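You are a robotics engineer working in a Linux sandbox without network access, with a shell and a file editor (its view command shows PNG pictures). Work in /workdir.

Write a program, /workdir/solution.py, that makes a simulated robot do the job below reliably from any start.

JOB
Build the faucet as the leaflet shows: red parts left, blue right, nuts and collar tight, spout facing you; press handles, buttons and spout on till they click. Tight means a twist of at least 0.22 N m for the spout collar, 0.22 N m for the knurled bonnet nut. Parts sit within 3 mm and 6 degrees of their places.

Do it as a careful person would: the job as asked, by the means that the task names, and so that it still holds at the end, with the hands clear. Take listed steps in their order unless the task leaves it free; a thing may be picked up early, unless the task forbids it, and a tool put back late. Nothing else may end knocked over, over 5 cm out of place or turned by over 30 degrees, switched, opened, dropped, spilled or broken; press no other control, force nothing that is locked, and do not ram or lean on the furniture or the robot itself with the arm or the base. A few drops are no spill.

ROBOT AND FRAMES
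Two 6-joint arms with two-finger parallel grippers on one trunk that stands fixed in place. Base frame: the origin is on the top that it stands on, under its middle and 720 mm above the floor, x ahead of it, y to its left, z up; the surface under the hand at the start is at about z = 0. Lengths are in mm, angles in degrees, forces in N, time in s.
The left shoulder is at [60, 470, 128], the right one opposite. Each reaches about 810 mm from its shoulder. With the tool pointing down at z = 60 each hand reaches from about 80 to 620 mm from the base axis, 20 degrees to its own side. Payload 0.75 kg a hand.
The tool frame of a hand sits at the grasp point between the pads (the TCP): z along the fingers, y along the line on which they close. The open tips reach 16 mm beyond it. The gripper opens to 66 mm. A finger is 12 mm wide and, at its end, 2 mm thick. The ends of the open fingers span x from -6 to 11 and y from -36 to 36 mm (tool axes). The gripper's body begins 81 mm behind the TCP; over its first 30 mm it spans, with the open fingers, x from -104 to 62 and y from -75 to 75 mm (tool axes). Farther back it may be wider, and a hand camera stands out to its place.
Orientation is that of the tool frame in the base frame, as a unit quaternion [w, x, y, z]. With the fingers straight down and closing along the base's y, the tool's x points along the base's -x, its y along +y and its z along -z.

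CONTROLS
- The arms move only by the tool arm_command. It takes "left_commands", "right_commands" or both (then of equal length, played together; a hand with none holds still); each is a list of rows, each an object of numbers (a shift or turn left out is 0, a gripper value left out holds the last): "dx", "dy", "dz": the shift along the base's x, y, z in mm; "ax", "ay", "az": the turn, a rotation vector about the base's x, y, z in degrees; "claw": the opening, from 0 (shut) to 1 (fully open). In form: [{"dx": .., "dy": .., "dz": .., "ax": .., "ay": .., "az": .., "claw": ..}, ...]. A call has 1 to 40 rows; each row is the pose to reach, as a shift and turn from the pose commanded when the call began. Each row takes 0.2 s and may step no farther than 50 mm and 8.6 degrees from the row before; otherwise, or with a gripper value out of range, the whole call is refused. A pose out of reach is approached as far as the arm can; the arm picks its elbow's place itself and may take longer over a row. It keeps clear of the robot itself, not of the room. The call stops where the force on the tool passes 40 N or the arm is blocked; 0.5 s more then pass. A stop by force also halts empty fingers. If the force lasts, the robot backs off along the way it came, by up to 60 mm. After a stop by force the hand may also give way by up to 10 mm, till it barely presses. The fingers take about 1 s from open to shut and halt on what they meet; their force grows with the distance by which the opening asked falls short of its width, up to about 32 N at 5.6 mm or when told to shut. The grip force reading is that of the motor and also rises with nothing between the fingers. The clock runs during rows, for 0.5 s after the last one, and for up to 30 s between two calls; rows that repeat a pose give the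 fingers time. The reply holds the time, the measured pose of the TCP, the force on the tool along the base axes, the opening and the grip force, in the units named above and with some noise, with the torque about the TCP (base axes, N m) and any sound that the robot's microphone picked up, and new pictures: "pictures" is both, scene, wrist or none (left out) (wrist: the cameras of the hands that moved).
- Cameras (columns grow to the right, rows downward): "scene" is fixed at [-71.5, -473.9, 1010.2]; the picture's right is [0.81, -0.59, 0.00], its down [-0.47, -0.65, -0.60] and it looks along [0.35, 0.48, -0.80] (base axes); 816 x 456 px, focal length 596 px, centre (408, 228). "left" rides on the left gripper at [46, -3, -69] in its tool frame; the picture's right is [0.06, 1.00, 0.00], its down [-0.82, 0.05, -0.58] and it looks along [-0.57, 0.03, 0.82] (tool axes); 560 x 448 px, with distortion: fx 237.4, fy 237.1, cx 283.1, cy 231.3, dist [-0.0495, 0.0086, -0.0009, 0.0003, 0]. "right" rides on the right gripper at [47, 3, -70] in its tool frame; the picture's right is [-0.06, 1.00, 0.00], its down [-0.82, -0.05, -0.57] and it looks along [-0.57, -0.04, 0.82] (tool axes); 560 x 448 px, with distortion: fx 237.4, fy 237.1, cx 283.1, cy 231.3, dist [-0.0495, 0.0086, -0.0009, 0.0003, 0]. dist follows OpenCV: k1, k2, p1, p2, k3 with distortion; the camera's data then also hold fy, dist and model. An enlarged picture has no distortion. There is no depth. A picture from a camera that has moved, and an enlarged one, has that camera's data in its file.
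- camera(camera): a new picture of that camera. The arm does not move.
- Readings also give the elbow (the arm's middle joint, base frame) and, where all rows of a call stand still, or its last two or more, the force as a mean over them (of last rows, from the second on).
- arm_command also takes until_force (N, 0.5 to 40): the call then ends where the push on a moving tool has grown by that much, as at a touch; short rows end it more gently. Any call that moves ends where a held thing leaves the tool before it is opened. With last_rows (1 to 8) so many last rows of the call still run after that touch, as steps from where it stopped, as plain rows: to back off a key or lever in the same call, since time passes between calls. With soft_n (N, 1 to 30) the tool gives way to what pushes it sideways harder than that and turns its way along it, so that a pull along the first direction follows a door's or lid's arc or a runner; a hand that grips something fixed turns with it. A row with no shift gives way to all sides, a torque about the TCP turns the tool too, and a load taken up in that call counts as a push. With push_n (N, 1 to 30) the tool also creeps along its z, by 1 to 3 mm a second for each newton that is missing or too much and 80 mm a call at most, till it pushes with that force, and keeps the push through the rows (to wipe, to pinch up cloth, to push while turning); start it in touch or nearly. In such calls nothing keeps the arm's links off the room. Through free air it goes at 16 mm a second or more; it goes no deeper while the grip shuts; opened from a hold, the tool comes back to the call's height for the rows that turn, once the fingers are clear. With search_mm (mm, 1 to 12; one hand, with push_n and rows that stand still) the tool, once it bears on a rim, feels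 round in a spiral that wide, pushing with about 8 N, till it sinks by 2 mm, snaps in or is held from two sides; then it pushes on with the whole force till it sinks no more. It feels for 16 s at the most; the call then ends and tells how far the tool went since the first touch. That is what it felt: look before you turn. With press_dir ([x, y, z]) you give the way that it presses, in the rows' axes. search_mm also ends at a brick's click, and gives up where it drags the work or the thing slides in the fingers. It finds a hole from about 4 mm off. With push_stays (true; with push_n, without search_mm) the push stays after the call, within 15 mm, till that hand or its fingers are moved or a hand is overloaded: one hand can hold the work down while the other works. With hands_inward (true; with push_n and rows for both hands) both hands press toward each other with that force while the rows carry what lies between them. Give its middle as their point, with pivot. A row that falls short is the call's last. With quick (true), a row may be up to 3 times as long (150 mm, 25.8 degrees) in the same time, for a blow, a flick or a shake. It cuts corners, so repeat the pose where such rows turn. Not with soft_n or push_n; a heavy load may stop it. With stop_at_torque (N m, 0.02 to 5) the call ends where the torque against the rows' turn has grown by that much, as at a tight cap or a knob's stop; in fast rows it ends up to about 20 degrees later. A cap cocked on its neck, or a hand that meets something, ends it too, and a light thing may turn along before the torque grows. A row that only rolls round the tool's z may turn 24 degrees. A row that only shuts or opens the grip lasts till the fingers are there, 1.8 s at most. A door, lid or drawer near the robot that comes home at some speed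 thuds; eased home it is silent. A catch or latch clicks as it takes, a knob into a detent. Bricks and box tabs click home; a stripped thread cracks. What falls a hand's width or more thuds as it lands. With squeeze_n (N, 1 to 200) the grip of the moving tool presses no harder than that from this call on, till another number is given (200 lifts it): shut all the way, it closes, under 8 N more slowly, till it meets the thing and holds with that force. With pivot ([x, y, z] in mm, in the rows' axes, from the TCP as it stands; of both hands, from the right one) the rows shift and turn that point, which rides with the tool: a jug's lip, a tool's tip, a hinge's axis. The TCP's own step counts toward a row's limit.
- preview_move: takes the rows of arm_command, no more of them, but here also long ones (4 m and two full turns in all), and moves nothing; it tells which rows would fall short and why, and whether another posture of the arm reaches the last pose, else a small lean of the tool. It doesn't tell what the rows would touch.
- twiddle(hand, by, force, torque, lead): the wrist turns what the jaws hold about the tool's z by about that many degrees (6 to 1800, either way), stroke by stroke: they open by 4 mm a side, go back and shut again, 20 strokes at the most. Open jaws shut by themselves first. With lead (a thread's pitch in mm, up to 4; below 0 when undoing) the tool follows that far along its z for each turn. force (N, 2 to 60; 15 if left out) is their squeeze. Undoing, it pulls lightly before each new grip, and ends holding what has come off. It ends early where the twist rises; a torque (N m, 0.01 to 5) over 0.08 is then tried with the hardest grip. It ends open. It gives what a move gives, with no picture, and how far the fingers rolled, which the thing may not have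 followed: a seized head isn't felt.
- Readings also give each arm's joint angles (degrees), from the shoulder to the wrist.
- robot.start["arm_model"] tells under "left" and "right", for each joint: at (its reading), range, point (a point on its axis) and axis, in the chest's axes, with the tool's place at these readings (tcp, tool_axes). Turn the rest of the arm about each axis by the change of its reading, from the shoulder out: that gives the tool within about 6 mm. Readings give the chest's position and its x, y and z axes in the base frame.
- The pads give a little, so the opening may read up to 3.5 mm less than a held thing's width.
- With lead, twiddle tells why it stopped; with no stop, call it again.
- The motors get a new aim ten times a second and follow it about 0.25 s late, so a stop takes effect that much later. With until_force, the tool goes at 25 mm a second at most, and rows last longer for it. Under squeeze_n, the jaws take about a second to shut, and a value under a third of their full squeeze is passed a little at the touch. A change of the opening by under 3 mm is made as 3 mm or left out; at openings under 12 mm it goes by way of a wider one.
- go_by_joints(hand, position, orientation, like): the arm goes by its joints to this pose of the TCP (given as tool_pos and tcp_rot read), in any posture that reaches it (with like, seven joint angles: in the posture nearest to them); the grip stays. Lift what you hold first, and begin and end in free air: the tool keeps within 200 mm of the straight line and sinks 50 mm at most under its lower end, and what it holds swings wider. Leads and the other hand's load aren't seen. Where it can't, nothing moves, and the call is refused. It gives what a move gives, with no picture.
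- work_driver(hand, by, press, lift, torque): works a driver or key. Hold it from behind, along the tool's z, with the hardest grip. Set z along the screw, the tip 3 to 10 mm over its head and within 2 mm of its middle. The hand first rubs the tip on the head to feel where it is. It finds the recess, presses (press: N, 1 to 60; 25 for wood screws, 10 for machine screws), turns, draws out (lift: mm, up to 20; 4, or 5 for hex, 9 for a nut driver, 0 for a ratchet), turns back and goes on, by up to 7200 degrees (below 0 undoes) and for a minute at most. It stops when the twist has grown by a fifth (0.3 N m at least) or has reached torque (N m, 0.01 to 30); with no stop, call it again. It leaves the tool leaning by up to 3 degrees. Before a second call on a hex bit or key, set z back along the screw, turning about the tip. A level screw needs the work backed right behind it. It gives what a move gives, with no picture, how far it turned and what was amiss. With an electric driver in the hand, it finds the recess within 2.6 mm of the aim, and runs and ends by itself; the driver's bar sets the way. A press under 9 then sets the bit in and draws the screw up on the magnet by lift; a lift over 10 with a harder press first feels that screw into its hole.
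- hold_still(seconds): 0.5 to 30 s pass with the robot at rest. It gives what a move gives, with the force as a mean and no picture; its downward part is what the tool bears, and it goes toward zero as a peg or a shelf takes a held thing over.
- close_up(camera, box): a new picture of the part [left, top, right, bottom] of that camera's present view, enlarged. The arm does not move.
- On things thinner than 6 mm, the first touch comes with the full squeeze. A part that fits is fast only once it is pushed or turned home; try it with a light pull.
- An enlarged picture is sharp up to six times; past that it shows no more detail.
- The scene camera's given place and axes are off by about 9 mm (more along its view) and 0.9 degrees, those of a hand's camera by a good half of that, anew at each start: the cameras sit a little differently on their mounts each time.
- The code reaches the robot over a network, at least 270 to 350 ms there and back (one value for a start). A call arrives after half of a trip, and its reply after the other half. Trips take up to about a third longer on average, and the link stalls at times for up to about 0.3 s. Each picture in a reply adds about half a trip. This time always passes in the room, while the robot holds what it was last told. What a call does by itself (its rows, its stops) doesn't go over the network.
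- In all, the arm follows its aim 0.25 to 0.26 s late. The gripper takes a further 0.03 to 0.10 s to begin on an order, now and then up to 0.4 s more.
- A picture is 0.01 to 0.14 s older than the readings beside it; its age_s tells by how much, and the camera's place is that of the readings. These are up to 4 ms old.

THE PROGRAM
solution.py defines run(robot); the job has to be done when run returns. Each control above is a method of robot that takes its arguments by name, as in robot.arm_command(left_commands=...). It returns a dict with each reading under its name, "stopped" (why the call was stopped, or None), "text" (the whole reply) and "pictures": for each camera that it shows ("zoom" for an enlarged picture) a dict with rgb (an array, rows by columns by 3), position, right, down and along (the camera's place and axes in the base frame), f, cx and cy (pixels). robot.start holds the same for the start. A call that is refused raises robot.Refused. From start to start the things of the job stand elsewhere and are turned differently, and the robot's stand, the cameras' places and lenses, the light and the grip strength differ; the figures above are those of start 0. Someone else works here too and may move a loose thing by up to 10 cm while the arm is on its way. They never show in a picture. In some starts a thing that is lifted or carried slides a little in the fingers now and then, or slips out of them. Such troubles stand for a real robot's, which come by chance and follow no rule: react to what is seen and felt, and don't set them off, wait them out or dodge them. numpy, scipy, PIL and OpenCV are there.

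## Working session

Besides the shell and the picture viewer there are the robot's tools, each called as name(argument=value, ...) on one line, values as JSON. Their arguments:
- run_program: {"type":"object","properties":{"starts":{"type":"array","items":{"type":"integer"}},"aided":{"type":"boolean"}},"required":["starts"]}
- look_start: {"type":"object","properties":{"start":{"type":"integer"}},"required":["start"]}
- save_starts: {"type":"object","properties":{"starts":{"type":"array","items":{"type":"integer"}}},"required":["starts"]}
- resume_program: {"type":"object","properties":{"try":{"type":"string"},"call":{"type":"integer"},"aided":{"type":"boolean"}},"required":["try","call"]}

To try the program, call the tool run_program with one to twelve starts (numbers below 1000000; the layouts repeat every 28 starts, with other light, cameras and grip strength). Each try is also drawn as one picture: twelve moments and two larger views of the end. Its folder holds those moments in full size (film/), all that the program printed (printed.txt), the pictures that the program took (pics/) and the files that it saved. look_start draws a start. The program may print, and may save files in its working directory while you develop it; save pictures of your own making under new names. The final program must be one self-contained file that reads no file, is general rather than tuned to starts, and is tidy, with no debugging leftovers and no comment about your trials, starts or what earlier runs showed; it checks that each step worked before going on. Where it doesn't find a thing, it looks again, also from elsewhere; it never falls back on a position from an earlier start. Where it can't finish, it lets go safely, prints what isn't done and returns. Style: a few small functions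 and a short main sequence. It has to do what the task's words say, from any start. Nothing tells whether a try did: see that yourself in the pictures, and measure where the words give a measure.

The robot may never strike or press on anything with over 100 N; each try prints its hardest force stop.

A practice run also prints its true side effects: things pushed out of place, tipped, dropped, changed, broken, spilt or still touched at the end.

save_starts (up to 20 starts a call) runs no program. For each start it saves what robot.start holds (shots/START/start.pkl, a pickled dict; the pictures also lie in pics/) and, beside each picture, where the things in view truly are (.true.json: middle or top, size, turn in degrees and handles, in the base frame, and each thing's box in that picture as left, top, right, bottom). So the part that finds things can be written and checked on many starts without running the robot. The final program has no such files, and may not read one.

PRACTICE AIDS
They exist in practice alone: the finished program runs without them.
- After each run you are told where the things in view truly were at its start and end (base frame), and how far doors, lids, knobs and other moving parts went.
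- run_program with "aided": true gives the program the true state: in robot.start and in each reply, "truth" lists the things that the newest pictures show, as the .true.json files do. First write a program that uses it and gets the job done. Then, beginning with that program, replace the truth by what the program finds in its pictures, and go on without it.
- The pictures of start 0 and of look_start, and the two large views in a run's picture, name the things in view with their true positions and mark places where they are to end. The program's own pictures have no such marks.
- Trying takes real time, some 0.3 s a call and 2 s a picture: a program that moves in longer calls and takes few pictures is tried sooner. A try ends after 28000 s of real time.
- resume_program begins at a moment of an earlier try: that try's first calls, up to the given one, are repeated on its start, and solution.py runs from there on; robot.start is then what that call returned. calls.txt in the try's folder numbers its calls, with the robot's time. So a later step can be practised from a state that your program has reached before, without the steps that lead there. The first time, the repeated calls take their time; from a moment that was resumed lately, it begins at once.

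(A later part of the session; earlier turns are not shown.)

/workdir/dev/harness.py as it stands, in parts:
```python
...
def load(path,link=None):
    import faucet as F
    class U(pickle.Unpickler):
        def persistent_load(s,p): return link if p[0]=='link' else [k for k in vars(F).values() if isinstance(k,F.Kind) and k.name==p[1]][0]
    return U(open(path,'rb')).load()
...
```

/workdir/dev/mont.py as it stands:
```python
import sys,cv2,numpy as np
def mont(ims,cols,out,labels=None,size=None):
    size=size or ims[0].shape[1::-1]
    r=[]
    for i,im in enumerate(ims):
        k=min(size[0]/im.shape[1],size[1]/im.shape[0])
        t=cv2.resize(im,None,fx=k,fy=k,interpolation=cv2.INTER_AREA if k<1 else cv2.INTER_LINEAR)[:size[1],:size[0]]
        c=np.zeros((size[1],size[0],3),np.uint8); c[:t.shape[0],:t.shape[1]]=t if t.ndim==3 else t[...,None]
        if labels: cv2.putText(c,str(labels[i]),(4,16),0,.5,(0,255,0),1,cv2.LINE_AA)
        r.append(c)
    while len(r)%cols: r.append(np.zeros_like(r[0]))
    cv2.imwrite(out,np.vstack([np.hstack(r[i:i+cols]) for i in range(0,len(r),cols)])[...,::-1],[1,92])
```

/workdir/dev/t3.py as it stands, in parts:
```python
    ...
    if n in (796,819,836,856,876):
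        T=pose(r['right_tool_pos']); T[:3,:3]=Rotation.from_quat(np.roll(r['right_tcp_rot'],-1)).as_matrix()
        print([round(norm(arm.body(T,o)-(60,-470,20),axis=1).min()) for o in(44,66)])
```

```bash
cd /workdir && for s in 43 46 47 42; do echo == $s; grep -E "TRIAL|RESULT|PRINT|Error|load spout" runs/037_start$s/dbg.txt | cut -c1-190 | head -48; done
```

```text
== 43
[117 321s] TRIAL 0 m_straight lean 30 before [([311.0, -310.0, 20.0], -94.0, 0, [0.0, 39.0])]
[120 327s]    RESULT at 34 [([311.0, -311.0, 20.0], -94.0, 0, [0.0, 39.0])] open 17.3 gf 32.5 F [ 1.8  1.8 -8. ] M [ 0.01 -0.13  0.16]
[122 329s]    load spout change [ 0.57 -0.15 -1.12  0.06  0.11 -0.04] vs nominal [-0.17 -0.38 -1.33  0.12 -0.03 -0.08] open 17.3 gf 32.2 F [ 2.4  1.7 -6.7] M [ 0.06 -0.18  0.09]
[122 329s]    RESULT at 57 [([311.0, -311.0, 20.0], -94.0, 0, [0.0, 39.0])] open 17.3 gf 32.2 F [ 2.4  1.7 -6.7] M [ 0.06 -0.18  0.09]
[124 332s]    load spout change [-0.15 -0.16 -0.49  0.04 -0.32 -0.02] vs nominal [-0.32 -0.54 -1.82  0.16 -0.35 -0.11] open 17.3 gf 32.8 F [ 2.7  2.8 -6.1] M [ 0.04 -0.12  0.1 ]
[126 335s]    load spout change [-0.21 -0.17 -0.3   0.04 -0.38 -0.02] vs nominal [-0.54 -0.71 -2.12  0.2  -0.73 -0.13] open 17.3 gf 33.1 F [-6.5 -5.1 -4.8] M [ 0.03 -0.13  0.12]
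[139 363s]    load spout change [ 0.29  0.29 -1.73 -0.14  0.64  0.08] vs nominal [-0.24 -0.42 -3.85  0.06 -0.09 -0.05] open 17.1 gf 33.2 F [-1.4  1.1  6.3] M [-0.28  0.17 -0.1 ]
[156 392s] TRIAL 1 m_twist lean 30 before [([311.0, -310.0, 20.0], -94.0, 0, [0.0, 39.0])]
[161 410s]    RESULT at 34 [([309.0, -310.0, 20.0], -94.0, 0, [0.0, 39.0])] open 17.3 gf 32.7 F [-4.9 -5.  -3.7] M [0.17 0.05 0.08]
[163 412s]    load spout change [0. 0. 0. 0. 0. 0.] vs nominal [ 0.06  0.06 -0.85  0.05  0.01  0.1 ] open 17.3 gf 32.7 F [ 2.1  2.6 -6.5] M [ 0.01 -0.16  0.13]
[163 412s]    RESULT at 57 [([309.0, -310.0, 20.0], -94.0, 0, [0.0, 39.0])] open 17.3 gf 32.7 F [ 2.1  2.6 -6.5] M [ 0.01 -0.16  0.13]
[165 415s]    load spout change [0. 0. 0. 0. 0. 0.] vs nominal [ 0.06  0.06 -0.85  0.05  0.01  0.1 ] open 17.3 gf 33.2 F [ 2.   0.9 -6.2] M [ 0.03 -0.11  0.12]
[167 418s]    load spout change [0. 0. 0. 0. 0. 0.] vs nominal [ 0.06  0.06 -0.85  0.05  0.01  0.1 ] open 17.3 gf 33.3 F [-6.3 -4.4 -5.9] M [ 0.01 -0.17  0.12]
[197 466s] TRIAL 2 m_straight lean 30 before [([309.0, -310.0, 20.0], -94.0, 0, [0.0, 39.0])]
[200 472s]    RESULT at 34 [([308.0, -310.0, 20.0], -94.0, 0, [0.0, 39.0])] open 17.3 gf 33.2 F [ 1.6  1.1 -8. ] M [ 0.14 -0.06  0.16]
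[202 474s]    load spout change [ 0.58 -0.51 -0.06  0.05  0.23 -0.03] vs nominal [ 1.31 -0.55 -1.65  0.42  0.65  0.15] open 17.3 gf 32.8 F [ 3.2  0.4 -7.1] M [ 0.03 -0.11  0.19]
[202 474s]    RESULT at 57 [([308.0, -310.0, 20.0], -94.0, 0, [0.0, 39.0])] open 17.3 gf 32.8 F [ 3.2  0.4 -7.1] M [ 0.03 -0.11  0.19]
[204 477s]    load spout change [-0.35 -0.04  0.24 -0.22 -0.73  0.02] vs nominal [ 0.96 -0.59 -1.42  0.21 -0.08  0.17] open 17.3 gf 33.5 F [ 2.2  1.3 -6.4] M [ 0.04 -0.14  0.1 ]
[206 480s]    load spout change [-0.08  0.21  0.54 -0.07 -0.35  0.04] vs nominal [ 0.88 -0.38 -0.88  0.13 -0.43  0.21] open 17.3 gf 33.3 F [-6.2 -5.  -4.1] M [-0.03 -0.11  0.1 ]
[240 540s] TRIAL 3 m_twist lean 30 before [([309.0, -309.0, 20.0], -94.0, 0, [0.0, 39.0])]
[245 559s]    RESULT at 34 [([307.0, -309.0, 20.0], -94.0, 0, [0.0, 39.0])] open 17.1 gf 33.1 F [-5.1 -5.3 -3.9] M [0.13 0.01 0.09]
[247 561s]    load spout change [ 2.59 -0.86 -2.14 -0.21  2.27  0.23] vs nominal [ 2.94  0.37 -3.23 -0.35  2.37  0.29] open 17.1 gf 32.4 F [ 2.2  0.3 -7.4] M [ 0.05 -0.14  0.16]
[247 561s]    RESULT at 57 [([307.0, -309.0, 20.0], -94.0, 0, [0.0, 39.0])] open 17.1 gf 32.4 F [ 2.2  0.3 -7.4] M [ 0.05 -0.14  0.16]
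[249 564s]    load spout change [-0.11 -0.08  0.16  0.06 -0.34 -0.04] vs nominal [ 2.82  0.28 -3.07 -0.29  2.03  0.25] open 17.1 gf 33.2 F [ 2.4  0.9 -6.7] M [ 0.06 -0.13  0.1 ]
[251 566s]    load spout change [ 0.11  0.04 -0.3   0.15  0.23  0.25] vs nominal [ 2.93  0.32 -3.38 -0.14  2.26  0.51] open 17.1 gf 33.1 F [-5.8 -5.7 -4.3] M [0.21 0.   0.04]
[261 598s]    load spout change [ 4.17 -0.46 -4.44  0.27  1.9  -0.22] vs nominal [ 7.1  -0.14 -7.82  0.14  4.17  0.29] open 17.3 gf 32.8 F [5.3 3.3 6.3] M [-0.3  -0.03  0.02]
[265 620s]    load spout change [-6.52  0.21 -0.03 -0.22 -2.53  0.1 ] vs nominal [ 0.58  0.07 -7.85 -0.09  1.64  0.39] open 17.3 gf 33.4 F [-2.8 -5.4  4.9] M [-0.01 -0.26  0.16]
[269 642s]    load spout change [0. 0. 0. 0. 0. 0.] vs nominal [ 0.58  0.07 -7.85 -0.09  1.64  0.39] open 17.3 gf 33.2 F [2.4 1.9 6.3] M [-0.14 -0.06  0.08]
[269 642s] PRINT the spout does not go on
[271 646s]    load spout change [0. 0. 0. 0. 0. 0.] vs nominal [ 0.58  0.07 -7.85 -0.09  1.64  0.39] open 17.3 gf 33.2 F [ 2.4  1.5 -7.6] M [-0.02 -0.17  0.1 ]
[273 649s]    load spout change [0. 0. 0. 0. 0. 0.] vs nominal [ 0.58  0.07 -7.85 -0.09  1.64  0.39] open 17.3 gf 33.2 F [ 1.9  0.6 -5.4] M [ 0.18 -0.06  0.08]
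[284 682s]    load spout change [-4.23 -1.11 -3.2  -0.18  8.33 -0.04] vs nominal [ -3.65  -1.04 -11.05  -0.24   9.97   0.35] open 17.3 gf 32.9 F [-3.5 -5.4  6.5] M [-0.14 -0.16  0.13]
[303 733s] TRIAL 4 m_straight lean 40 before [([299.0, -303.0, 20.0], -92.0, 0, [0.0, 39.0])]
[306 739s]    RESULT at 34 [([300.0, -303.0, 20.0], -92.0, 0, [0.0, 39.0])] open 17.1 gf 33.4 F [ 1.4 -0.1 -7.3] M [ 0.08 -0.12  0.14]
[308 741s]    load spout change [ 0.27 -0.35 -0.47 -0.19 -0.63  0.34] vs nominal [-2.4   1.23 -2.19 -0.49 -1.04  0.69] open 17.1 gf 32.6 F [ 2.3  1.2 -8.1] M [ 0.05 -0.13  0.18]
[308 741s]    RESULT at 57 [([300.0, -303.0, 20.0], -92.0, 0, [0.0, 39.0])] open 17.1 gf 32.6 F [ 2.3  1.2 -8.1] M [ 0.05 -0.13  0.18]
[310 744s]    load spout change [ 0.   -0.09  0.08  0.05 -0.01  0.  ] vs nominal [-2.4   1.14 -2.11 -0.44 -1.05  0.69] open 17.1 gf 33.4 F [ 2.6  1.7 -7.5] M [ 0.02 -0.13  0.13]
[312 747s]    load spout change [-0.12 -0.05  0.02  0.03 -0.11 -0.02] vs nominal [-2.51  1.09 -2.09 -0.41 -1.17  0.67] open 17.1 gf 33.3 F [-4.9 -4.5 -4. ] M [ 0.04 -0.16  0.12]
[325 768s]    load spout change [ 2.04 -2.11  0.21  0.83  0.43 -0.69] vs nominal [-0.47 -1.02 -1.88  0.41 -0.74 -0.03] open 17.3 gf 33.1 F [-6.4 -3.1  3.9] M [-0.34 -0.04  0.01]
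[343 801s] TRIAL 5 m_twist lean 30 before [([305.0, -301.0, 20.0], -92.0, 0, [0.0, 39.0])]
[348 820s]    RESULT at 34 [([302.0, -302.0, 20.0], -92.0, 0, [0.0, 39.0])] open 17.1 gf 33.3 F [-4.7 -3.1 -3.7] M [ 0.06 -0.03  0.01]
[350 822s]    load spout change [ 1.32 -0.24 -0.27 -0.05  0.89  0.13] vs nominal [-3.45  0.17 -0.66 -0.04  0.05  0.46] open 17.1 gf 33.1 F [ 2.4  0.9 -8.3] M [-0.02 -0.2   0.04]
[350 822s]    RESULT at 57 [([302.0, -302.0, 20.0], -92.0, 0, [0.0, 39.0])] open 17.1 gf 33.1 F [ 2.4  0.9 -8.3] M [-0.02 -0.2   0.04]
[352 824s]    load spout change [-0.04 -0.09  0.04  0.05 -0.23 -0.03] vs nominal [-3.49  0.09 -0.62  0.01 -0.19  0.43] open 17.1 gf 32.7 F [ 2.4  1.7 -7.1] M [-0.02 -0.19  0.04]
[354 826s]    load spout change [ 0.17  0.06 -0.46  0.02  0.34  0.07] vs nominal [-3.32  0.15 -1.08  0.03  0.16  0.49] open 17.1 gf 33.0 F [-5.8 -4.2 -5.8] M [ 0.08 -0.07  0.04]
[382 874s] TRIAL 6 m_straight lean 30 before [([301.0, -302.0, 20.0], -92.0, 0, [0.0, 39.0])]
[385 880s]    RESULT at 34 [([301.0, -303.0, 20.0], -93.0, 0, [0.0, 39.0])] open 17.1 gf 32.9 F [ 2.1  0.7 -7.5] M [ 0.01 -0.23  0.04]
[387 883s]    load spout change [-1.91 -0.03  0.38 -0.13 -0.37  0.13] vs nominal [-1.58  0.17  0.51 -0.22 -0.41  0.05] open 17.1 gf 32.9 F [ 3.2  0.9 -7.5] M [ 0.   -0.17  0.02]
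== 46
[89 281s] TRIAL 0 m_straight lean 0 before [([302.0, -544.0, 20.0], -106.0, 0, [0.0, 39.0])]
[92 287s]    RESULT at 34 [([302.0, -544.0, 20.0], -106.0, 0, [0.0, 39.0])] open 17.1 gf 32.4 F [ 1.7 -0.2 -6.7] M [ 0.05 -0.25 -0.03]
[93 290s] PRINT the spout is not between the fingers
[103 309s] PRINT the spout is not where it was seen
[106 323s] PRINT the spout is not where it was seen
[109 335s] PRINT the spout is not where it was seen
[112 347s] PRINT the spout is not where it was seen
[115 359s] PRINT the spout is not where it was seen
[118 372s] PRINT the spout is not where it was seen
[121 385s] PRINT the spout is not where it was seen
[124 398s] PRINT the spout is not where it was seen
[127 412s] PRINT the spout is not where it was seen
== 47
[106 304s] TRIAL 0 m_straight lean 30 before [([308.0, -330.0, 20.0], -90.0, 0, [0.0, 39.0])]
[109 311s]    RESULT at 34 [([306.0, -330.0, 20.0], -90.0, 0, [0.0, 39.0])] open 17.3 gf 32.9 F [ 0.5 -0.6 -8.3] M [ 0.24 -0.1   0.14]
[111 313s]    load spout change [ 0.38  0.67 -0.02 -0.04  0.22  0.02] vs nominal [ 2.73 -0.79 -0.2   0.08  0.11  0.07] open 17.3 gf 32.6 F [ 1.4  0.5 -8.6] M [ 0.06 -0.16  0.18]
[111 313s]    RESULT at 57 [([306.0, -330.0, 20.0], -90.0, 0, [0.0, 39.0])] open 17.3 gf 32.6 F [ 1.4  0.5 -8.6] M [ 0.06 -0.16  0.18]
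[113 316s]    load spout change [ 0.07  0.11 -0.55  0.02  0.14 -0.01] vs nominal [ 2.8  -0.68 -0.75  0.09  0.24  0.06] open 17.3 gf 32.5 F [ 0.2  0.7 -7. ] M [ 0.06 -0.12  0.12]
[115 318s]    load spout change [-0.25 -0.01 -0.14  0.06 -0.45 -0.04] vs nominal [ 2.55 -0.68 -0.89  0.15 -0.21  0.02] open 17.3 gf 33.3 F [-6.7 -4.8 -5.3] M [ 0.08 -0.15  0.14]
[125 348s]    load spout change [-0.35  0.4   0.4  -0.17 -0.29  0.1 ] vs nominal [ 2.19 -0.29 -0.49 -0.01 -0.5   0.12] open 17.0 gf 33.4 F [-2.9 -1.8  5.9] M [ 0.11 -0.31  0.18]
[129 370s]    load spout change [ 0.64  0.59 -8.26 -0.32  4.44  0.12] vs nominal [ 2.83  0.3  -8.76 -0.33  3.94  0.24] open 17.0 gf 33.4 F [-5.2 -2.9  5.5] M [ 0.13 -0.06  0.15]
[133 392s]    load spout change [0. 0. 0. 0. 0. 0.] vs nominal [ 2.83  0.3  -8.76 -0.33  3.94  0.24] open 17.3 gf 33.0 F [-1.4  0.8  5.4] M [ 0.38 -0.38  0.22]
[133 392s] PRINT the spout does not go on
[135 396s]    load spout change [-5.32  2.15  4.03 -0.77 -0.42  0.6 ] vs nominal [-2.49  2.45 -4.73 -1.12  3.52  0.81] open 17.3 gf 33.7 F [ 2.   0.4 -8. ] M [ 0.02 -0.17  0.14]
[137 399s]    load spout change [0. 0. 0. 0. 0. 0.] vs nominal [-2.49  2.45 -4.73 -1.12  3.52  0.81] open 17.3 gf 32.9 F [-6.1 -6.2 -4.8] M [ 0.21 -0.03  0.11]
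[148 428s]    load spout change [0. 0. 0. 0. 0. 0.] vs nominal [-2.49  2.45 -4.73 -1.12  3.52  0.81] open 17.3 gf 33.2 F [-3.7 -3.   6.2] M [-0.42  0.27 -0.09]
[167 478s] TRIAL 1 m_twist lean 30 before [([301.0, -332.0, 20.0], -91.0, 0, [0.0, 39.0])]
[172 496s]    RESULT at 34 [([298.0, -333.0, 20.0], -91.0, 0, [0.0, 39.0])] open 17.0 gf 32.6 F [-4.8 -4.7 -3.9] M [ 0.19 -0.03  0.05]
[174 499s]    load spout change [ 3.79 -1.12 -2.09 -0.33  2.69 -0.02] vs nominal [ 4.07  0.42 -2.55 -0.72  2.79 -0.15] open 17.0 gf 32.4 F [ 0.1 -0.9 -8.1] M [ 0.04 -0.2   0.11]
[174 499s]    RESULT at 57 [([298.0, -333.0, 20.0], -91.0, 0, [0.0, 39.0])] open 17.0 gf 32.4 F [ 0.1 -0.9 -8.1] M [ 0.04 -0.2   0.11]
[176 501s]    load spout change [ 0.04  0.05  0.04 -0.03  0.05  0.02] vs nominal [ 4.11  0.47 -2.52 -0.75  2.84 -0.13] open 17.0 gf 32.9 F [ 1.9 -0.7 -6.7] M [ 0.   -0.17  0.13]
[178 503s]    load spout change [ 0.14  0.01 -0.75  0.07  0.33  0.07] vs nominal [ 4.25  0.48 -3.27 -0.68  3.17 -0.07] open 17.0 gf 33.0 F [-4.5 -4.9 -5.2] M [ 0.16 -0.04  0.13]
[188 534s]    load spout change [-2.32 -0.1  -2.57  0.12 -0.81 -0.04] vs nominal [ 1.94  0.38 -5.84 -0.56  2.36 -0.1 ] open 17.0 gf 32.9 F [ 0.9 -2.9  5.3] M [ 0.1  -0.39  0.16]
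[192 555s]    load spout change [ 0.15 -1.75  0.98  0.45  1.81 -0.28] vs nominal [ 2.09 -1.38 -4.86 -0.11  4.18 -0.37] open 17.3 gf 32.9 F [-0.7 -2.2  6.3] M [-0.15 -0.26  0.17]
[196 578s]    load spout change [-2.31 -1.29 -5.2   0.66  1.43 -0.29] vs nominal [ -0.23  -2.66 -10.07   0.56   5.61  -0.63] open 17.3 gf 33.6 F [2.9 0.1 8. ] M [-0.45  0.12 -0.09]
[196 578s] PRINT the spout does not go on
[198 581s]    load spout change [-5.5   1.31  4.68 -0.29 -7.17  0.04] vs nominal [-5.73 -1.35 -5.39  0.3  -1.56 -0.57] open 17.3 gf 32.3 F [ 1.5  1.1 -7.8] M [ 0.06 -0.11  0.12]
[200 584s]    load spout change [-2.39 -0.11 -2.96  0.1  -0.5   0.  ] vs nominal [-8.12 -1.46 -8.34  0.4  -2.06 -0.56] open 17.3 gf 32.9 F [-6.2 -4.3 -5.6] M [-0.01 -0.18  0.12]
[210 615s]    load spout change [-1.21  1.32 -2.23 -0.43  2.33  0.38] vs nominal [ -9.33  -0.14 -10.57  -0.04   0.27  -0.19] open 17.0 gf 33.0 F [-2.4 -1.2  6.4] M [-0.14 -0.19  0.08]
[232 672s] TRIAL 2 m_straight lean 52 before [([296.0, -333.0, 20.0], -91.0, 0, [0.0, 39.0])]
[235 678s]    RESULT at 34 [([295.0, -334.0, 20.0], -92.0, 0, [0.0, 39.0])] open 17.0 gf 33.1 F [ 0.8 -0.2 -8.6] M [ 0.08 -0.05  0.26]
[237 680s]    load spout change [ 3.75  1.43  1.24 -0.14  0.31  0.31] vs nominal [ 5.17 -0.66  0.1  -0.14  0.57 -0.01] open 17.0 gf 32.6 F [ 1.4  0.1 -7.7] M [ 0.05 -0.06  0.28]
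[237 680s]    RESULT at 57 [([295.0, -334.0, 20.0], -92.0, 0, [0.0, 39.0])] open 17.0 gf 32.6 F [ 1.4  0.1 -7.7] M [ 0.05 -0.06  0.28]
[239 682s]    load spout change [-0.2  -0.34  1.33  0.07 -1.08 -0.28] vs nominal [ 4.97 -1.    1.43 -0.06 -0.51 -0.29] open 17.0 gf 33.0 F [ 1.8  0.4 -7.9] M [ 0.04 -0.1   0.28]
[241 685s]    load spout change [ 0.18 -0.    0.22  0.   -0.12 -0.  ] vs nominal [ 5.15 -1.    1.65 -0.06 -0.62 -0.29] open 17.0 gf 32.9 F [-3.5 -6.5 -5.5] M [ 0.05 -0.13  0.22]
[268 728s] TRIAL 3 m_twist lean 30 before [([295.0, -333.0, 20.0], -91.0, 0, [0.0, 39.0])]
[273 746s]    RESULT at 34 [([293.0, -334.0, 20.0], -92.0, 0, [0.0, 39.0])] open 17.0 gf 32.4 F [7.7 2.2 0.3] M [-0.12  0.31  0.  ]
[275 748s]    load spout change [ 2.89  0.07 -0.01  0.02  0.99  0.22] vs nominal [ 2.85 -0.17 -1.03 -0.12  0.81  0.11] open 17.0 gf 33.1 F [ 2.1  0.1 -8. ] M [ 0.1  -0.21 -0.02]
[275 748s]    RESULT at 57 [([293.0, -334.0, 20.0], -92.0, 0, [0.0, 39.0])] open 17.0 gf 33.1 F [ 2.1  0.1 -8. ] M [ 0.1  -0.21 -0.02]
[277 751s]    load spout change [-0.32 -0.11  0.15  0.07 -0.16 -0.04] vs nominal [ 2.52 -0.28 -0.87 -0.05  0.65  0.07] open 17.0 gf 33.1 F [ 1.   0.6 -8.3] M [ 0.09 -0.21 -0.02]
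[279 753s]    load spout change [-0.14 -0.02 -0.07  0.05 -0.25 -0.03] vs nominal [ 2.38 -0.3  -0.94 -0.    0.4   0.04] open 17.0 gf 32.6 F [-6.4 -3.  -5.5] M [ 0.1  -0.2   0.02]
[309 802s] TRIAL 4 m_straight lean 30 before [([292.0, -334.0, 20.0], -92.0, 0, [0.0, 39.0])]
[312 808s]    RESULT at 34 [([290.0, -335.0, 20.0], -92.0, 0, [0.0, 39.0])] open 17.0 gf 33.0 F [ 0.6  1.1 -8. ] M [-0.06 -0.24 -0.01]
[314 811s]    load spout change [ 1.08 -0.49  0.28 -0.46  0.75  0.14] vs nominal [ 2.17  0.46 -0.15 -0.58  0.76  0.07] open 17.0 gf 32.0 F [ 0.6  0.1 -8.7] M [ 0.08 -0.24  0.  ]
[314 811s]    RESULT at 57 [([290.0, -335.0, 20.0], -92.0, 0, [0.0, 39.0])] open 17.0 gf 32.0 F [ 0.6  0.1 -8.7] M [ 0.08 -0.24  0.  ]
[316 813s]    load spout change [-1.2  -0.06  0.27  0.08 -0.69 -0.04] vs nominal [ 0.96  0.4   0.12 -0.5   0.08  0.03] open 17.0 gf 32.9 F [ 1.6  0.6 -7.6] M [ 0.12 -0.25 -0.01]
[318 815s]    load spout change [-0.37 -0.1  -0.32  0.09 -0.63  0.02] vs nominal [ 0.59  0.3  -0.19 -0.41 -0.55  0.04] open 17.0 gf 32.6 F [-6.2 -3.9 -5.2] M [ 0.08 -0.18  0.04]
[345 863s] TRIAL 5 m_twist lean 30 before [([290.0, -338.0, 20.0], -92.0, 0, [0.0, 39.0])]
[350 882s]    RESULT at 34 [([287.0, -339.0, 20.0], -93.0, 0, [0.0, 39.0])] open 17.0 gf 33.2 F [ 6.8  2.3 -1.2] M [-0.08  0.09 -0.03]
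[352 884s]    load spout change [ 3.93  0.14 -1.56 -0.17  1.47  0.2 ] vs nominal [ 3.55 -0.18 -2.25 -0.02  1.53  0.09] open 17.0 gf 33.3 F [ 1.2 -0.4 -8.4] M [ 0.05 -0.25 -0.01]
[352 884s]    RESULT at 57 [([287.0, -339.0, 20.0], -93.0, 0, [0.0, 39.0])] open 17.0 gf 33.3 F [ 1.2 -0.4 -8.4] M [ 0.05 -0.25 -0.01]
== 42
[113 328s] TRIAL 0 m_straight lean 30 before [([368.0, -342.0, 20.0], -79.0, 0, [0.0, 39.0])]
[116 334s]    RESULT at 34 [([366.0, -342.0, 20.0], -79.0, 0, [0.0, 39.0])] open 17.1 gf 33.1 F [ 1.6  1.3 -9.6] M [ 0.05 -0.19  0.13]
[118 337s]    load spout change [ 0.49  0.23 -0.96 -0.18  0.68 -0.08] vs nominal [ 0.74  0.26 -1.34 -0.24  0.42  0.43] open 17.1 gf 33.0 F [ 1.2  0.5 -7.4] M [ 0.02 -0.16  0.13]
[118 337s]    RESULT at 57 [([366.0, -342.0, 20.0], -79.0, 0, [0.0, 39.0])] open 17.1 gf 33.0 F [ 1.2  0.5 -7.4] M [ 0.02 -0.16  0.13]
[120 339s]    load spout change [0.1  0.01 0.27 0.05 0.14 0.06] vs nominal [ 0.83  0.27 -1.07 -0.19  0.57  0.48] open 17.1 gf 33.1 F [ 2.2  1.7 -7.3] M [ 0.05 -0.13  0.1 ]
[122 341s]    load spout change [ 0.12 -0.02 -0.29 -0.01  0.15  0.01] vs nominal [ 0.95  0.25 -1.36 -0.2   0.71  0.49] open 17.1 gf 33.0 F [-7.2 -5.6 -4.6] M [ 0.13 -0.02  0.12]
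[132 372s]    load spout change [-3.48  0.06 -2.43 -0.08 -0.47  0.07] vs nominal [-2.52  0.3  -3.79 -0.28  0.25  0.56] open 17.1 gf 32.8 F [-0.8 -1.3  5.5] M [-0.05 -0.33  0.13]
[136 394s]    load spout change [-0.77  1.55 -2.99 -0.41  1.97  0.34] vs nominal [-3.29  1.85 -6.78 -0.69  2.22  0.9 ] open 17.1 gf 33.2 F [-3.2 -2.   6.2] M [ 0.28 -0.17  0.13]
[140 417s]    load spout change [-2.62  0.52 -2.64 -0.28 -0.47  0.14] vs nominal [-5.91  2.37 -9.41 -0.98  1.76  1.03] open 17.1 gf 32.8 F [-0.8  1.1  6.9] M [ 0.11 -0.26  0.04]
[140 417s] PRINT the spout does not go on
[142 421s]    load spout change [-1.25 -0.44  0.04  0.1  -1.85 -0.01] vs nominal [-7.15  1.93 -9.37 -0.89 -0.09  1.01] open 17.1 gf 32.6 F [ 1.4  0.5 -8.5] M [ 0.02 -0.18  0.12]
[144 424s]    load spout change [-0.04 -0.06 -0.31  0.02 -0.24 -0.  ] vs nominal [-7.2   1.87 -9.68 -0.88 -0.33  1.  ] open 17.1 gf 32.4 F [-7.2 -5.5 -5.1] M [ 0.01 -0.19  0.14]
[154 454s]    load spout change [-1.27 -0.85 -4.51  0.27  0.72 -0.12] vs nominal [ -8.47   1.02 -14.19  -0.6    0.39   0.89] open 17.1 gf 33.4 F [-2.3 -3.6  5.5] M [ 0.02 -0.45  0.2 ]
[176 502s] PRINT the hand does not get to the spout
[198 541s] TRIAL 2 m_straight lean 52 before [([363.0, -343.0, 20.0], -78.0, 0, [0.0, 39.0])]
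[201 547s]    RESULT at 34 [([362.0, -343.0, 20.0], -78.0, 0, [0.0, 39.0])] open 17.1 gf 32.8 F [ 1.5  0.6 -9.3] M [ 0.04 -0.03  0.22]
[203 549s]    load spout change [-0.15  1.05 -1.01 -0.18  0.23  0.58] vs nominal [ 1.1   0.15 -0.67  0.09  0.16  0.58] open 17.1 gf 33.0 F [ 1.4  1.1 -9.2] M [-0.02 -0.06  0.23]
[203 549s]    RESULT at 57 [([362.0, -343.0, 20.0], -78.0, 0, [0.0, 39.0])] open 17.1 gf 33.0 F [ 1.4  1.1 -9.2] M [-0.02 -0.06  0.23]
[205 552s]    load spout change [-0.01  0.21 -0.16 -0.05  0.36  0.19] vs nominal [ 1.09  0.36 -0.83  0.05  0.52  0.77] open 17.1 gf 32.9 F [ 1.2  1.5 -7.4] M [ 0.01 -0.01  0.14]
[207 554s]    load spout change [ 0.   -0.08 -0.11  0.05 -0.1  -0.06] vs nominal [ 1.09  0.27 -0.94  0.1   0.41  0.71] open 17.1 gf 32.8 F [-5.7 -5.9 -3.8] M [0.14 0.1  0.13]
[217 584s]    load spout change [-5.52 -0.74  4.97  0.2  -1.12 -0.34] vs nominal [-4.42 -0.47  4.03  0.3  -0.71  0.37] open 17.5 gf 32.7 F [-2.9 -2.9  6.8] M [-0.09 -0.02  0.31]
[221 607s]    load spout change [-2.79  0.28 -3.06  0.36  2.52 -0.23] vs nominal [-7.21 -0.19  0.98  0.67  1.81  0.14] open 17.1 gf 32.7 F [3.7 4.4 6.7] M [-0.02 -0.07  0.22]
[225 630s]    load spout change [-2.43  1.02 -5.19 -0.12  1.29  0.3 ] vs nominal [-9.64  0.83 -4.22  0.54  3.1   0.43] open 17.1 gf 33.0 F [-0.5  1.4  6.3] M [ 0.15 -0.15  0.28]
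[225 630s] PRINT the spout does not go on
[227 633s]    load spout change [-2.63  0.05 -1.71 -0.2  -1.73  0.27] vs nominal [-12.27   0.88  -5.93   0.33   1.38   0.7 ] open 17.1 gf 33.0 F [ 0.8  0.9 -8.7] M [ 0.04 -0.09  0.22]
[229 636s]    load spout change [-1.15  0.06  2.8   0.09 -3.04  0.12] vs nominal [-13.43   0.94  -3.13   0.4   -1.66   0.83] open 17.1 gf 33.1 F [-0.3  1.4  2.5] M [-0.15  0.13 -0.27]
[239 667s]    load spout change [-4.85 -0.13 -1.14  0.04 -0.06 -0.05] vs nominal [-18.28   0.81  -4.27   0.44  -1.72   0.78] open 17.1 gf 33.3 F [-0.3  2.1  5.9] M [ 0.14 -0.12  0.23]
[243 690s]    load spout change [0. 0. 0. 0. 0. 0.] vs nominal [-18.28   0.81  -4.27   0.44  -1.72   0.78] open 17.1 gf 33.4 F [3.2 6.5 7.7] M [-0.25  0.08 -0.23]
[247 712s]    load spout change [0. 0. 0. 0. 0. 0.] vs nominal [-18.28   0.81  -4.27   0.44  -1.72   0.78] open 17.5 gf 33.1 F [-1.9 -0.9  7.7] M [-0.02 -0.1   0.24]
    dbg('PRINT',t); free_hands(w)
```

```bash
cd /workdir && awk -F'[][ ]' '$2>=80 && $2<=100' runs/037_start46/dbg.txt | grep -v IDENT | cut -c1-220; dev/py - <<'E'
from off import *
import pickle
L=pickle.load(open('/workdir/runs/037_start46/log.pkl','rb'))
for l in L:
    if 88<=l[0]<=94: print(l[0],l[1],l[3].get('text','')[:300].replace('\n',' | '), l[3].get('heard'), l[3].get('right_tool_pos'), l[3].get('right_grip_width'))
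E
grep -c "held thing left" runs/0*/dbg.txt | grep -v ":0"; grep -h "not between" runs/0[23]*/dbg.txt | cut -c1-100
```

```text
[81 268s]     measure v 44 spout [6.  6.  0.5 0.3 0.3 0.3] share 0.61 104 moved [ 0.06 -0.47  0.04 -0.02  0.2  -0.06]
[84 274s]    settle 3 [-0.64 -0.42 -0.58  0.16  0.17  0.04]
[85 274s]     measure v 45 spout [2.  2.  0.5 0.3 0.3 0.1] share 0.57 96 moved [ 0.16  0.15  0.12 -0.05  0.08  0.01]
[86 278s]       slide [  1.62   2.43 -74.72] miss [ 0.19 -0.6  -2.17 -0.09 -0.11 -0.01] F [ 0.1 -0.4  4.2] {}
[87 279s]       slide [-0.16  0.71 -2.83] miss [-0.24 -0.71  0.11 -0.03  0.08 -0.02] F [ 1.  -1.   4.7] {}
[88 281s]   TOOK spout open 17.1 gf 32.9 F [0.7 0.4 5.9] M [0.17 0.21 0.03] [-19.  -2. 104.   2.  79.  87.]
[89 281s] TRIAL 0 m_straight lean 0 before [([302.0, -544.0, 20.0], -106.0, 0, [0.0, 39.0])]
[90 283s]       slide [0.87 3.15 0.13] miss [-0.12 -1.37 -0.48  0.43 -0.07 -0.11] F [-0.2 -0.6  3.9] {}
[91 287s]       slide [ 0.12  1.37 34.48] miss [ 0.85  0.46  0.49 -0.13 -0.22 -0.04] F [ 1.7 -0.2 -6.7] {}
[92 287s]    RESULT at 34 [([302.0, -544.0, 20.0], -106.0, 0, [0.0, 39.0])] open 17.1 gf 32.4 F [ 1.7 -0.2 -6.7] M [ 0.05 -0.25 -0.03]
[93 290s]   STOP arm_command stopped in row 4 (right hand): the held thing left the tool; the commanded pose is now the measured one
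[93 290s]       slide [ 0.    0.   22.52] miss [-0.14  0.11  2.43 -0.21 -0.36 -0.02] F [-5.5  2.  -3.6] {}
[93 290s] PRINT the spout is not between the fingers
[95 294s]       slide [-0.04  0.06  8.  ] miss [ 0.73 -0.04 -1.58 -0.06 -0.19 -0.01] F [-3.2  1.3 -3.9] {}
[96 297s]       slide [-1.09  0.59 79.03] miss [ 0.43 -0.86 -0.91 -0.08  0.34 -0.15] F [-7.7  2.  -6.6] {}
[97 299s]       slide [-0.52  1.   20.91] miss [-0.69  0.25 -0.02  0.11 -0.03  0.22] F [-7.1  2.8 -7.4] {}
[100 303s] SCAN right [ 416.86 -599.89  289.3 ] [-20.79   5.61  71.27   0.8  104.72  69.31] sees 45 wall -955 missing []
88 arm_command time: 280.9 | left_tool_pos: [339.9, 448.2, 352.1] | left_tcp_rot: [0.007, 0.014, 1.0, -0.001] | left_force: [3.2, -0.4, 1.0] | left_mean force: [3.2, -0.32, 1.24] | left_moment: [-0.03, -0.07, -0.03] | left_grip_width: 65.9 | left_grasp_force: 0.0 | left_joint angles: [4.4, -10.8, 0.0, 77.6, 0.1, 112.5, 2.8] | left_ None [381.6, -572.8, 166.8] 17.1
89 close_up 0.96 times; it has an f, cx and cy of its own None None None
90 arm_command time: 282.8 | left_tool_pos: [339.8, 448.2, 352.1] | left_tcp_rot: [0.007, 0.014, 1.0, -0.001] | left_force: [3.0, -0.6, 0.4] | left_moment: [-0.01, -0.05, -0.01] | left_grip_width: 65.9 | left_grasp_force: 0.1 | left_joint angles: [4.4, -10.8, 0.0, 77.6, 0.1, 112.5, 2.8] | left_elbow: [62.1, 470.1, 434.0] | right_to None [382.3, -571.1, 166.4] 17.1
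91 arm_command time: 287.3 | left_tool_pos: [339.6, 448.2, 352.3] | left_tcp_rot: [0.007, 0.014, 1.0, -0.001] | left_force: [1.8, 0.0, 1.2] | left_moment: [-0.04, -0.09, -0.01] | left_grip_width: 65.9 | left_grasp_force: 0.0 | left_joint angles: [4.4, -10.8, 0.0, 77.6, 0.1, 112.5, 2.8] | left_elbow: [62.1, 470.1, 434.0] | right_too None [383.3, -569.3, 201.3] 17.1
92 close_up 1.27 times; it has an f, cx and cy of its own None None None
93 arm_command time: 290.1 | left_tool_pos: [339.6, 448.2, 352.6] | left_tcp_rot: [0.007, 0.012, 1.0, -0.001] | left_force: [1.7, 0.2, 2.5] | left_moment: [-0.01, 0.26, -0.02] | left_grip_width: 65.9 | left_grasp_force: 0.1 | left_joint angles: [4.4, -10.9, 0.0, 77.6, 0.1, 112.5, 3.0] | left_elbow: [62.1, 470.1, 434.0] | right_tool None [383.2, -569.2, 226.2] 0.0
94 arm_command time: 292.3 | left_tool_pos: [339.6, 448.1, 352.6] | left_tcp_rot: [0.007, 0.013, 1.0, -0.001] | left_force: [1.4, -0.1, 1.8] | left_mean force: [1.65, 0.19, 2.47] | left_moment: [0.04, 0.26, -0.03] | left_grip_width: 65.9 | left_grasp_force: 0.2 | left_joint angles: [4.4, -10.9, 0.0, 77.6, 0.1, 112.5, 3.0] | left_el None [383.2, -569.2, 226.3] 41.2
runs/029_start13/dbg.txt:2
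runs/035_start35/dbg.txt:1
runs/037_start46/dbg.txt:1
[797 2003s] PRINT Trying again: the blue button is not between the fingers.
[820 2052s] PRINT Trying again: the blue button is not between the fingers.
[837 2088s] PRINT Trying again: the blue button is not between the fingers.
[857 2132s] PRINT Trying again: the blue button is not between the fingers.
[877 2177s] PRINT Trying again: the blue button is not between the fingers.
[894 2216s] PRINT Trying again: the blue button is not between the fingers.
    raise Lost(arm.load, 'is not between the fingers')
faucet.Lost: the blue button is not between the fingers
[264 675s] PRINT Trying again: the red cartridge is not between the fingers.
[652 1506s] PRINT Trying again: the handle is not between the fingers.
[93 290s] PRINT the spout is not between the fingers
```

```bash
cd /workdir && n=$(grep -n "SNAP 9" runs/036_start42/dbg.txt | cut -d: -f1); tail -n +$n runs/036_start42/dbg.txt | grep -vE "settle|^\S+ \S+       slide" | cut -c1-210 | head -64
```

```text
[689 1585s] SNAP 9
[689 1585s] PLAN red button [422.59  40.47   0.09] left True cost 3.9 lean 0 [284.14  61.9  123.  ] tilts 1>0 2.1s
[693 1597s]   IDENT v 133 red [422.59  40.47] -> None idge0:0.00/0 tton0:0.00/0 idge90:0.00/0 tton90:0.00/0 tton180:0.00/0 14.0s
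[693 1597s] PRINT Trying again: the red button is not where it was seen.
[695 1609s] SCAN left [349.09 226.96 293.85] [-39.75  -9.24  89.94  -1.22  78.4  139.75] sees 109 wall -755 missing ['red button']
[697 1612s] SCAN left [412.33 174.27 285.59] [-39.73   7.44  71.51  -1.19  81.15 139.77] sees 89 wall -755 missing ['red button']
[701 1624s] SCAN right [ 276.55 -292.71  284.38] [ 39.59  -1.28  83.45  -1.11 118.32  -0.62] sees 107 wall -755 missing ['red button']
[704 1631s] SCAN left [324.81 567.37 287.57] [ 20.41  -1.04  82.04  -1.1  118.6   -0.19] sees 89 wall -755 missing ['red button']
[706 1637s] SCAN right [ 197.81 -585.64  290.23] [ -40.7   -46.31  117.43   -0.14   87.67 -140.9 ] sees 104 wall -755 missing ['red button']
[709 1643s]   IDENT v 142 red [245.96 -46.18] -> ('red button', 0, array([254., -48.,   2.])) idge0:0.17/7 tton0:0.43/13 idge90:0.26/13 tton90:0.31/11 tton180:0.19/4 15.2s
[709 1643s] SCAN right [ 352.11 -228.51  290.65] [ 39.63   5.07  71.85  -0.7  102.67  -0.27] sees 45 wall -755 missing []
[709 1643s] PLAN red button [264.32 -83.34  62.08] left True cost 6.8 lean 12 [284.14  61.9  123.  ] tilts 1>0 4.1s
[713 1662s]   IDENT v 143 red [264.32 -83.34] -> ('red button', 0, array([265., -88.,  63.])) idge0:0.24/10 tton0:0.81/40 idge90:0.23/7 tton90:0.30/9 tton180:0.48/23 12.0s
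[714 1662s]     measure v 144 red button [6.  6.  0.5 0.3 0.3 0. ] share 0.76 47 moved [ 0.5  -5.14  2.19  0.28  0.13  0.  ]
[721 1678s]     measure v 145 red button [2.  2.  0.5 0.3 0.3 0. ] share 0.75 48 moved [-0.01  1.09 -1.03  0.29  0.73 -0.  ]
[724 1683s]   TOOK red button open 19.4 gf 32.7 F [-1.8  3.8  3.1] M [ 0.22  0.04 -0.05] [-68.  46.  46.  -6.  77.  22.]
[726 1685s]     measure v 146 red button [1.5 0.7 1.5 0.2 1.5 0. ] share 0.86 32 moved [-0.03  0.14 -0.27  0.72 -0.07 -0.01]
[726 1685s]    load red button change [ 0.2  -0.02  0.24 -0.08  0.72  0.01] vs nominal [-1.5   0.04 -3.92 -0.33  0.41  0.29] open 19.4 gf 33.0 F [-8.3 20.7 -5.3] M [-0.24 -0.12  0.01]
[728 1689s]     measure v 147 red button [1.5 0.7 1.5 0.2 1.5 0. ] share 0.84 31 moved [ 0.05  0.05  0.04 -0.11  0.09 -0.  ]
[728 1689s]    load red button change [ 0.06  0.   -0.05 -0.01 -0.15  0.  ] vs nominal [-1.45  0.04 -3.98 -0.35  0.26  0.29] open 19.4 gf 32.9 F [  8.2 -12.9   2.6] M [ 0.12 -0.06  0.  ]
[731 1694s]   LOWER from [ 0.63 -0.14 10.71  0.23  0.03  0.08] [-56.  20.  77. -13.  81.  80.]
[733 1697s]   LOWER to [-0.34 -0.82  2.75 -0.32  0.52 -0.27] 
[734 1700s]    press 12 {} 2s went [ 0.08 -0.01 -0.23 -0.6  -0.33  0.24] open 19.4 gf 32.7 F [ 2.7 -2.  16. ] M [ 0.42  0.14 -0.06] {}
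[735 1702s]    press 20 {} 2s went [-0.02  0.19  0.07 -0.73 -0.3   0.28] open 19.4 gf 33.2 F [ 1.1  2.2 24.8] M [ 0.73  0.27 -0.09] {}
[736 1705s]    press 28 {} 2s went [ 0.08  0.09 -0.02 -0.41 -0.07  0.29] open 19.4 gf 33.3 F [-0.8  5.6 31. ] M [ 0.89  0.3  -0.07] {}
[737 1722s]    press 28 {'search_mm': 3} 17s went [ 0.2   2.61  0.89 -3.54  0.35 -4.42] open 19.4 gf 32.9 F [-6.3 -6.5  5. ] M [-0.31 -0.29  0.07] {'the left tool went since the first touch': [0.2, 2.7, 0.7]}
[737 1722s] PRINT Trying again: the red button does not click.
[739 1724s]     measure v 148 red button [1.5 0.7 1.5 0.2 1.5 0. ] share 0.33 12 moved [ 1.28  0.74  2.83 -0.21  0.19 -0.01]
[739 1724s]     measure v 148 red button [ 6.   0.7  6.   0.2 14.   0. ] share 0.38 18 moved [ -4.44  -5.63 -16.61 -16.86  16.31  -0.73]
[739 1724s]    load red button change [ -2.62   0.35  17.9   -0.08 -23.47   0.18] vs nominal [ -4.06   0.39  13.92  -0.48 -23.2    0.39] open 19.4 gf 33.2 F [ 0.1 -1.3 -6. ] M [-0.29 -0.09  0.06]
[741 1726s]     measure v 149 red button [1.5 0.7 1.5 0.2 1.5 0. ] share 0.44 21 moved [-4.65 -2.83 -0.41 -1.2   1.14 -0.05]
[741 1726s]     measure v 149 red button [ 6.   0.7  6.   0.2 14.   0. ] share 0.31 15 moved [-11.82 -10.93 -10.49 -12.54  11.97  -0.48]
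[741 1726s]    load red button change [-5.01 -1.33  1.72 -0.03 -1.65  0.01] vs nominal [ -9.07  -0.94  15.64  -0.51 -24.86   0.4 ] open 19.4 gf 33.0 F [ 0.   1.1 -5.4] M [-0.22 -0.18  0.09]
[744 1733s]     measure v 150 red button [1.5 0.7 1.5 0.2 1.5 0. ] share 0.42 17 moved [ 0.58 -5.06  2.2  -6.19 -0.44  0.02]
[744 1733s]     measure v 150 red button [ 6.   0.7  6.   0.2 14.   0. ] share 0.31 15 moved [  0.31  -7.29 -12.49  -7.53   0.11   0.02]
[744 1733s]    load red button change [-4.47  0.51 -3.26 -0.39 -6.19 -0.03] vs nominal [-13.54  -0.44  12.39  -0.93 -31.05   0.43] open 19.4 gf 32.9 F [0.  1.5 0.8] M [-0.07  0.01  0.  ]
[753 1747s]   LOWER from [-24.04  70.65  -8.64  -0.61  -0.15   0.27] [-71.  64.  11.   4. 122.  20.]
[753 1747s]   LOWER to [-24.04  70.65  -8.64  -0.61  -0.15   0.27] 
[754 1749s]    press 1 {} 1s went [-0.54  0.3  -6.64  0.48  0.05  0.13] open 19.4 gf 33.0 F [ 1.5 -6.4  3.3] M [ 0.2  -0.07  0.05] {}
[758 1754s] PLAN red button [264.81 -87.39  63.24] left True cost 8.2 lean 12 [284.14  61.9  123.  ] tilts 0>0 1.8s
[761 1765s]   IDENT v 151 red [264.81 -87.39] -> None idge0:0.08/1 tton0:0.15/1 idge90:0.16/4 tton90:0.34/9 tton180:0.10/1 5.5s
[761 1765s] PRINT Trying again: the red button is not where it was seen.
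[765 1784s]   IDENT v 155 red [265.45  22.4 ] -> None idge0:0.22/11 tton0:0.29/5 idge90:0.30/16 tton90:0.40/16 tton180:0.27/8 13.4s
[765 1784s] SCAN right [130.32 -94.88 288.16] [ 79.38   5.58  71.69  -0.6  102.44  69.18] sees 75 wall -755 missing ['red button']
[767 1794s] SCAN right [ 273.51 -288.79  290.27] [ 40.46  -1.49  82.39  -0.88 118.89   0.27] sees 106 wall -755 missing ['red button']
[770 1800s] SCAN left [325.66 372.93 288.46] [-19.84  -1.03  81.8   -1.08 118.62  -0.23] sees 115 wall -755 missing ['red button']
[772 1804s] SCAN left [273.14 291.75 289.46] [-39.67  -2.11  82.84  -1.09 118.47  -0.16] sees 125 wall -755 missing ['red button']
[775 1810s] SCAN right [ 241.73 -470.3   284.98] [ -0.25 -20.01 102.22  -0.58 117.9   -0.35] sees 111 wall -755 missing ['red button']
[777 1814s] SCAN left [228.82 531.62 290.05] [ 20.34 -20.7  101.25  -1.18 118.35  -0.15] sees 98 wall -755 missing ['red button']
[779 1818s] SCAN right [ 198.71 -355.87  292.82] [ 39.98 -20.57 101.01  -1.31 118.96  -0.12] sees 89 wall -755 missing ['red button']
[782 1822s]   IDENT v 163 red [243.18  32.32] -> None idge0:0.32/22 tton0:0.30/6 idge90:0.34/24 tton90:0.36/13 tton180:0.30/9 6.0s
[782 1822s] SCAN right [ 249.69 -138.88  288.96] [ 60.3    6.2   70.72  -0.8  103.58  -0.01] sees 45 wall -755 missing ['red button']
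[784 1831s] SCAN right [ 410.22 -175.79  287.57] [40.24  6.78 72.53 -1.01 80.7  -0.06] sees 28 wall -755 missing ['red button']
[786 1838s] SCAN right [ 232.24 -531.59  294.03] [-19.51 -20.21 100.36  -0.91 118.75   0.08] sees 120 wall -755 missing ['red button']
[788 1842s] SCAN left [198.63 585.05 292.14] [ 39.88 -20.72 100.8   -1.11 118.52  69.28] sees 67 wall -755 missing ['red button']
[791 1847s]   IDENT v 168 red [228.83  44.98] -> ('red button', 0, array([222.,  64., -12.])) idge0:0.22/10 tton0:0.39/11 idge90:0.33/21 tton90:0.40/16 tton180:0.23/5 5.6s
[791 1847s] SCAN right [ 347.01 -226.6   288.05] [ 40.4    4.38  73.25  -0.8  101.96   0.6 ] sees 48 wall -755 missing []
[791 1847s] PLAN red button [237.18   9.29  50.04] left True cost 4.9 lean 0 [284.14  61.9  123.  ] tilts 0>0 4.1s
[795 1867s]   IDENT v 169 red [237.18   9.29] -> ('red button', 90, array([235.,  -5.,  62.])) idge0:0.17/6 tton0:0.25/3 idge90:0.18/5 tton90:0.62/44 tton180:0.23/6 5.6s
[795 1867s] PRINT Trying again: the red button is not what it seemed.
[795 1867s] PLAN red button [235.03  -4.51  61.78] left False cost 20.0 lean 90 [250.75 260.    10.5 ] tilts 90>90 30.9s
[797 1900s]   IDENT v 170 red [238.89   3.89] -> ('red button', 90, array([235.,  -5.,  61.])) idge0:0.21/9 tton90:0.56/34 idge90:0.24/11 tton180:0.29/9 5.3s
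[798 1900s]     measure v 171 red button [ 6.   6.   0.5  0.3  0.3 21. ] share 0.59 64 moved [ 0.2  -0.54 -0.29 -0.   -0.08  0.06]
[802 1911s]     measure v 172 red button [2.  2.  0.5 0.3 0.3 7. ] share 0.66 65 moved [ 0.02  0.49 -0.07  0.02 -0.01 -0.03]
```

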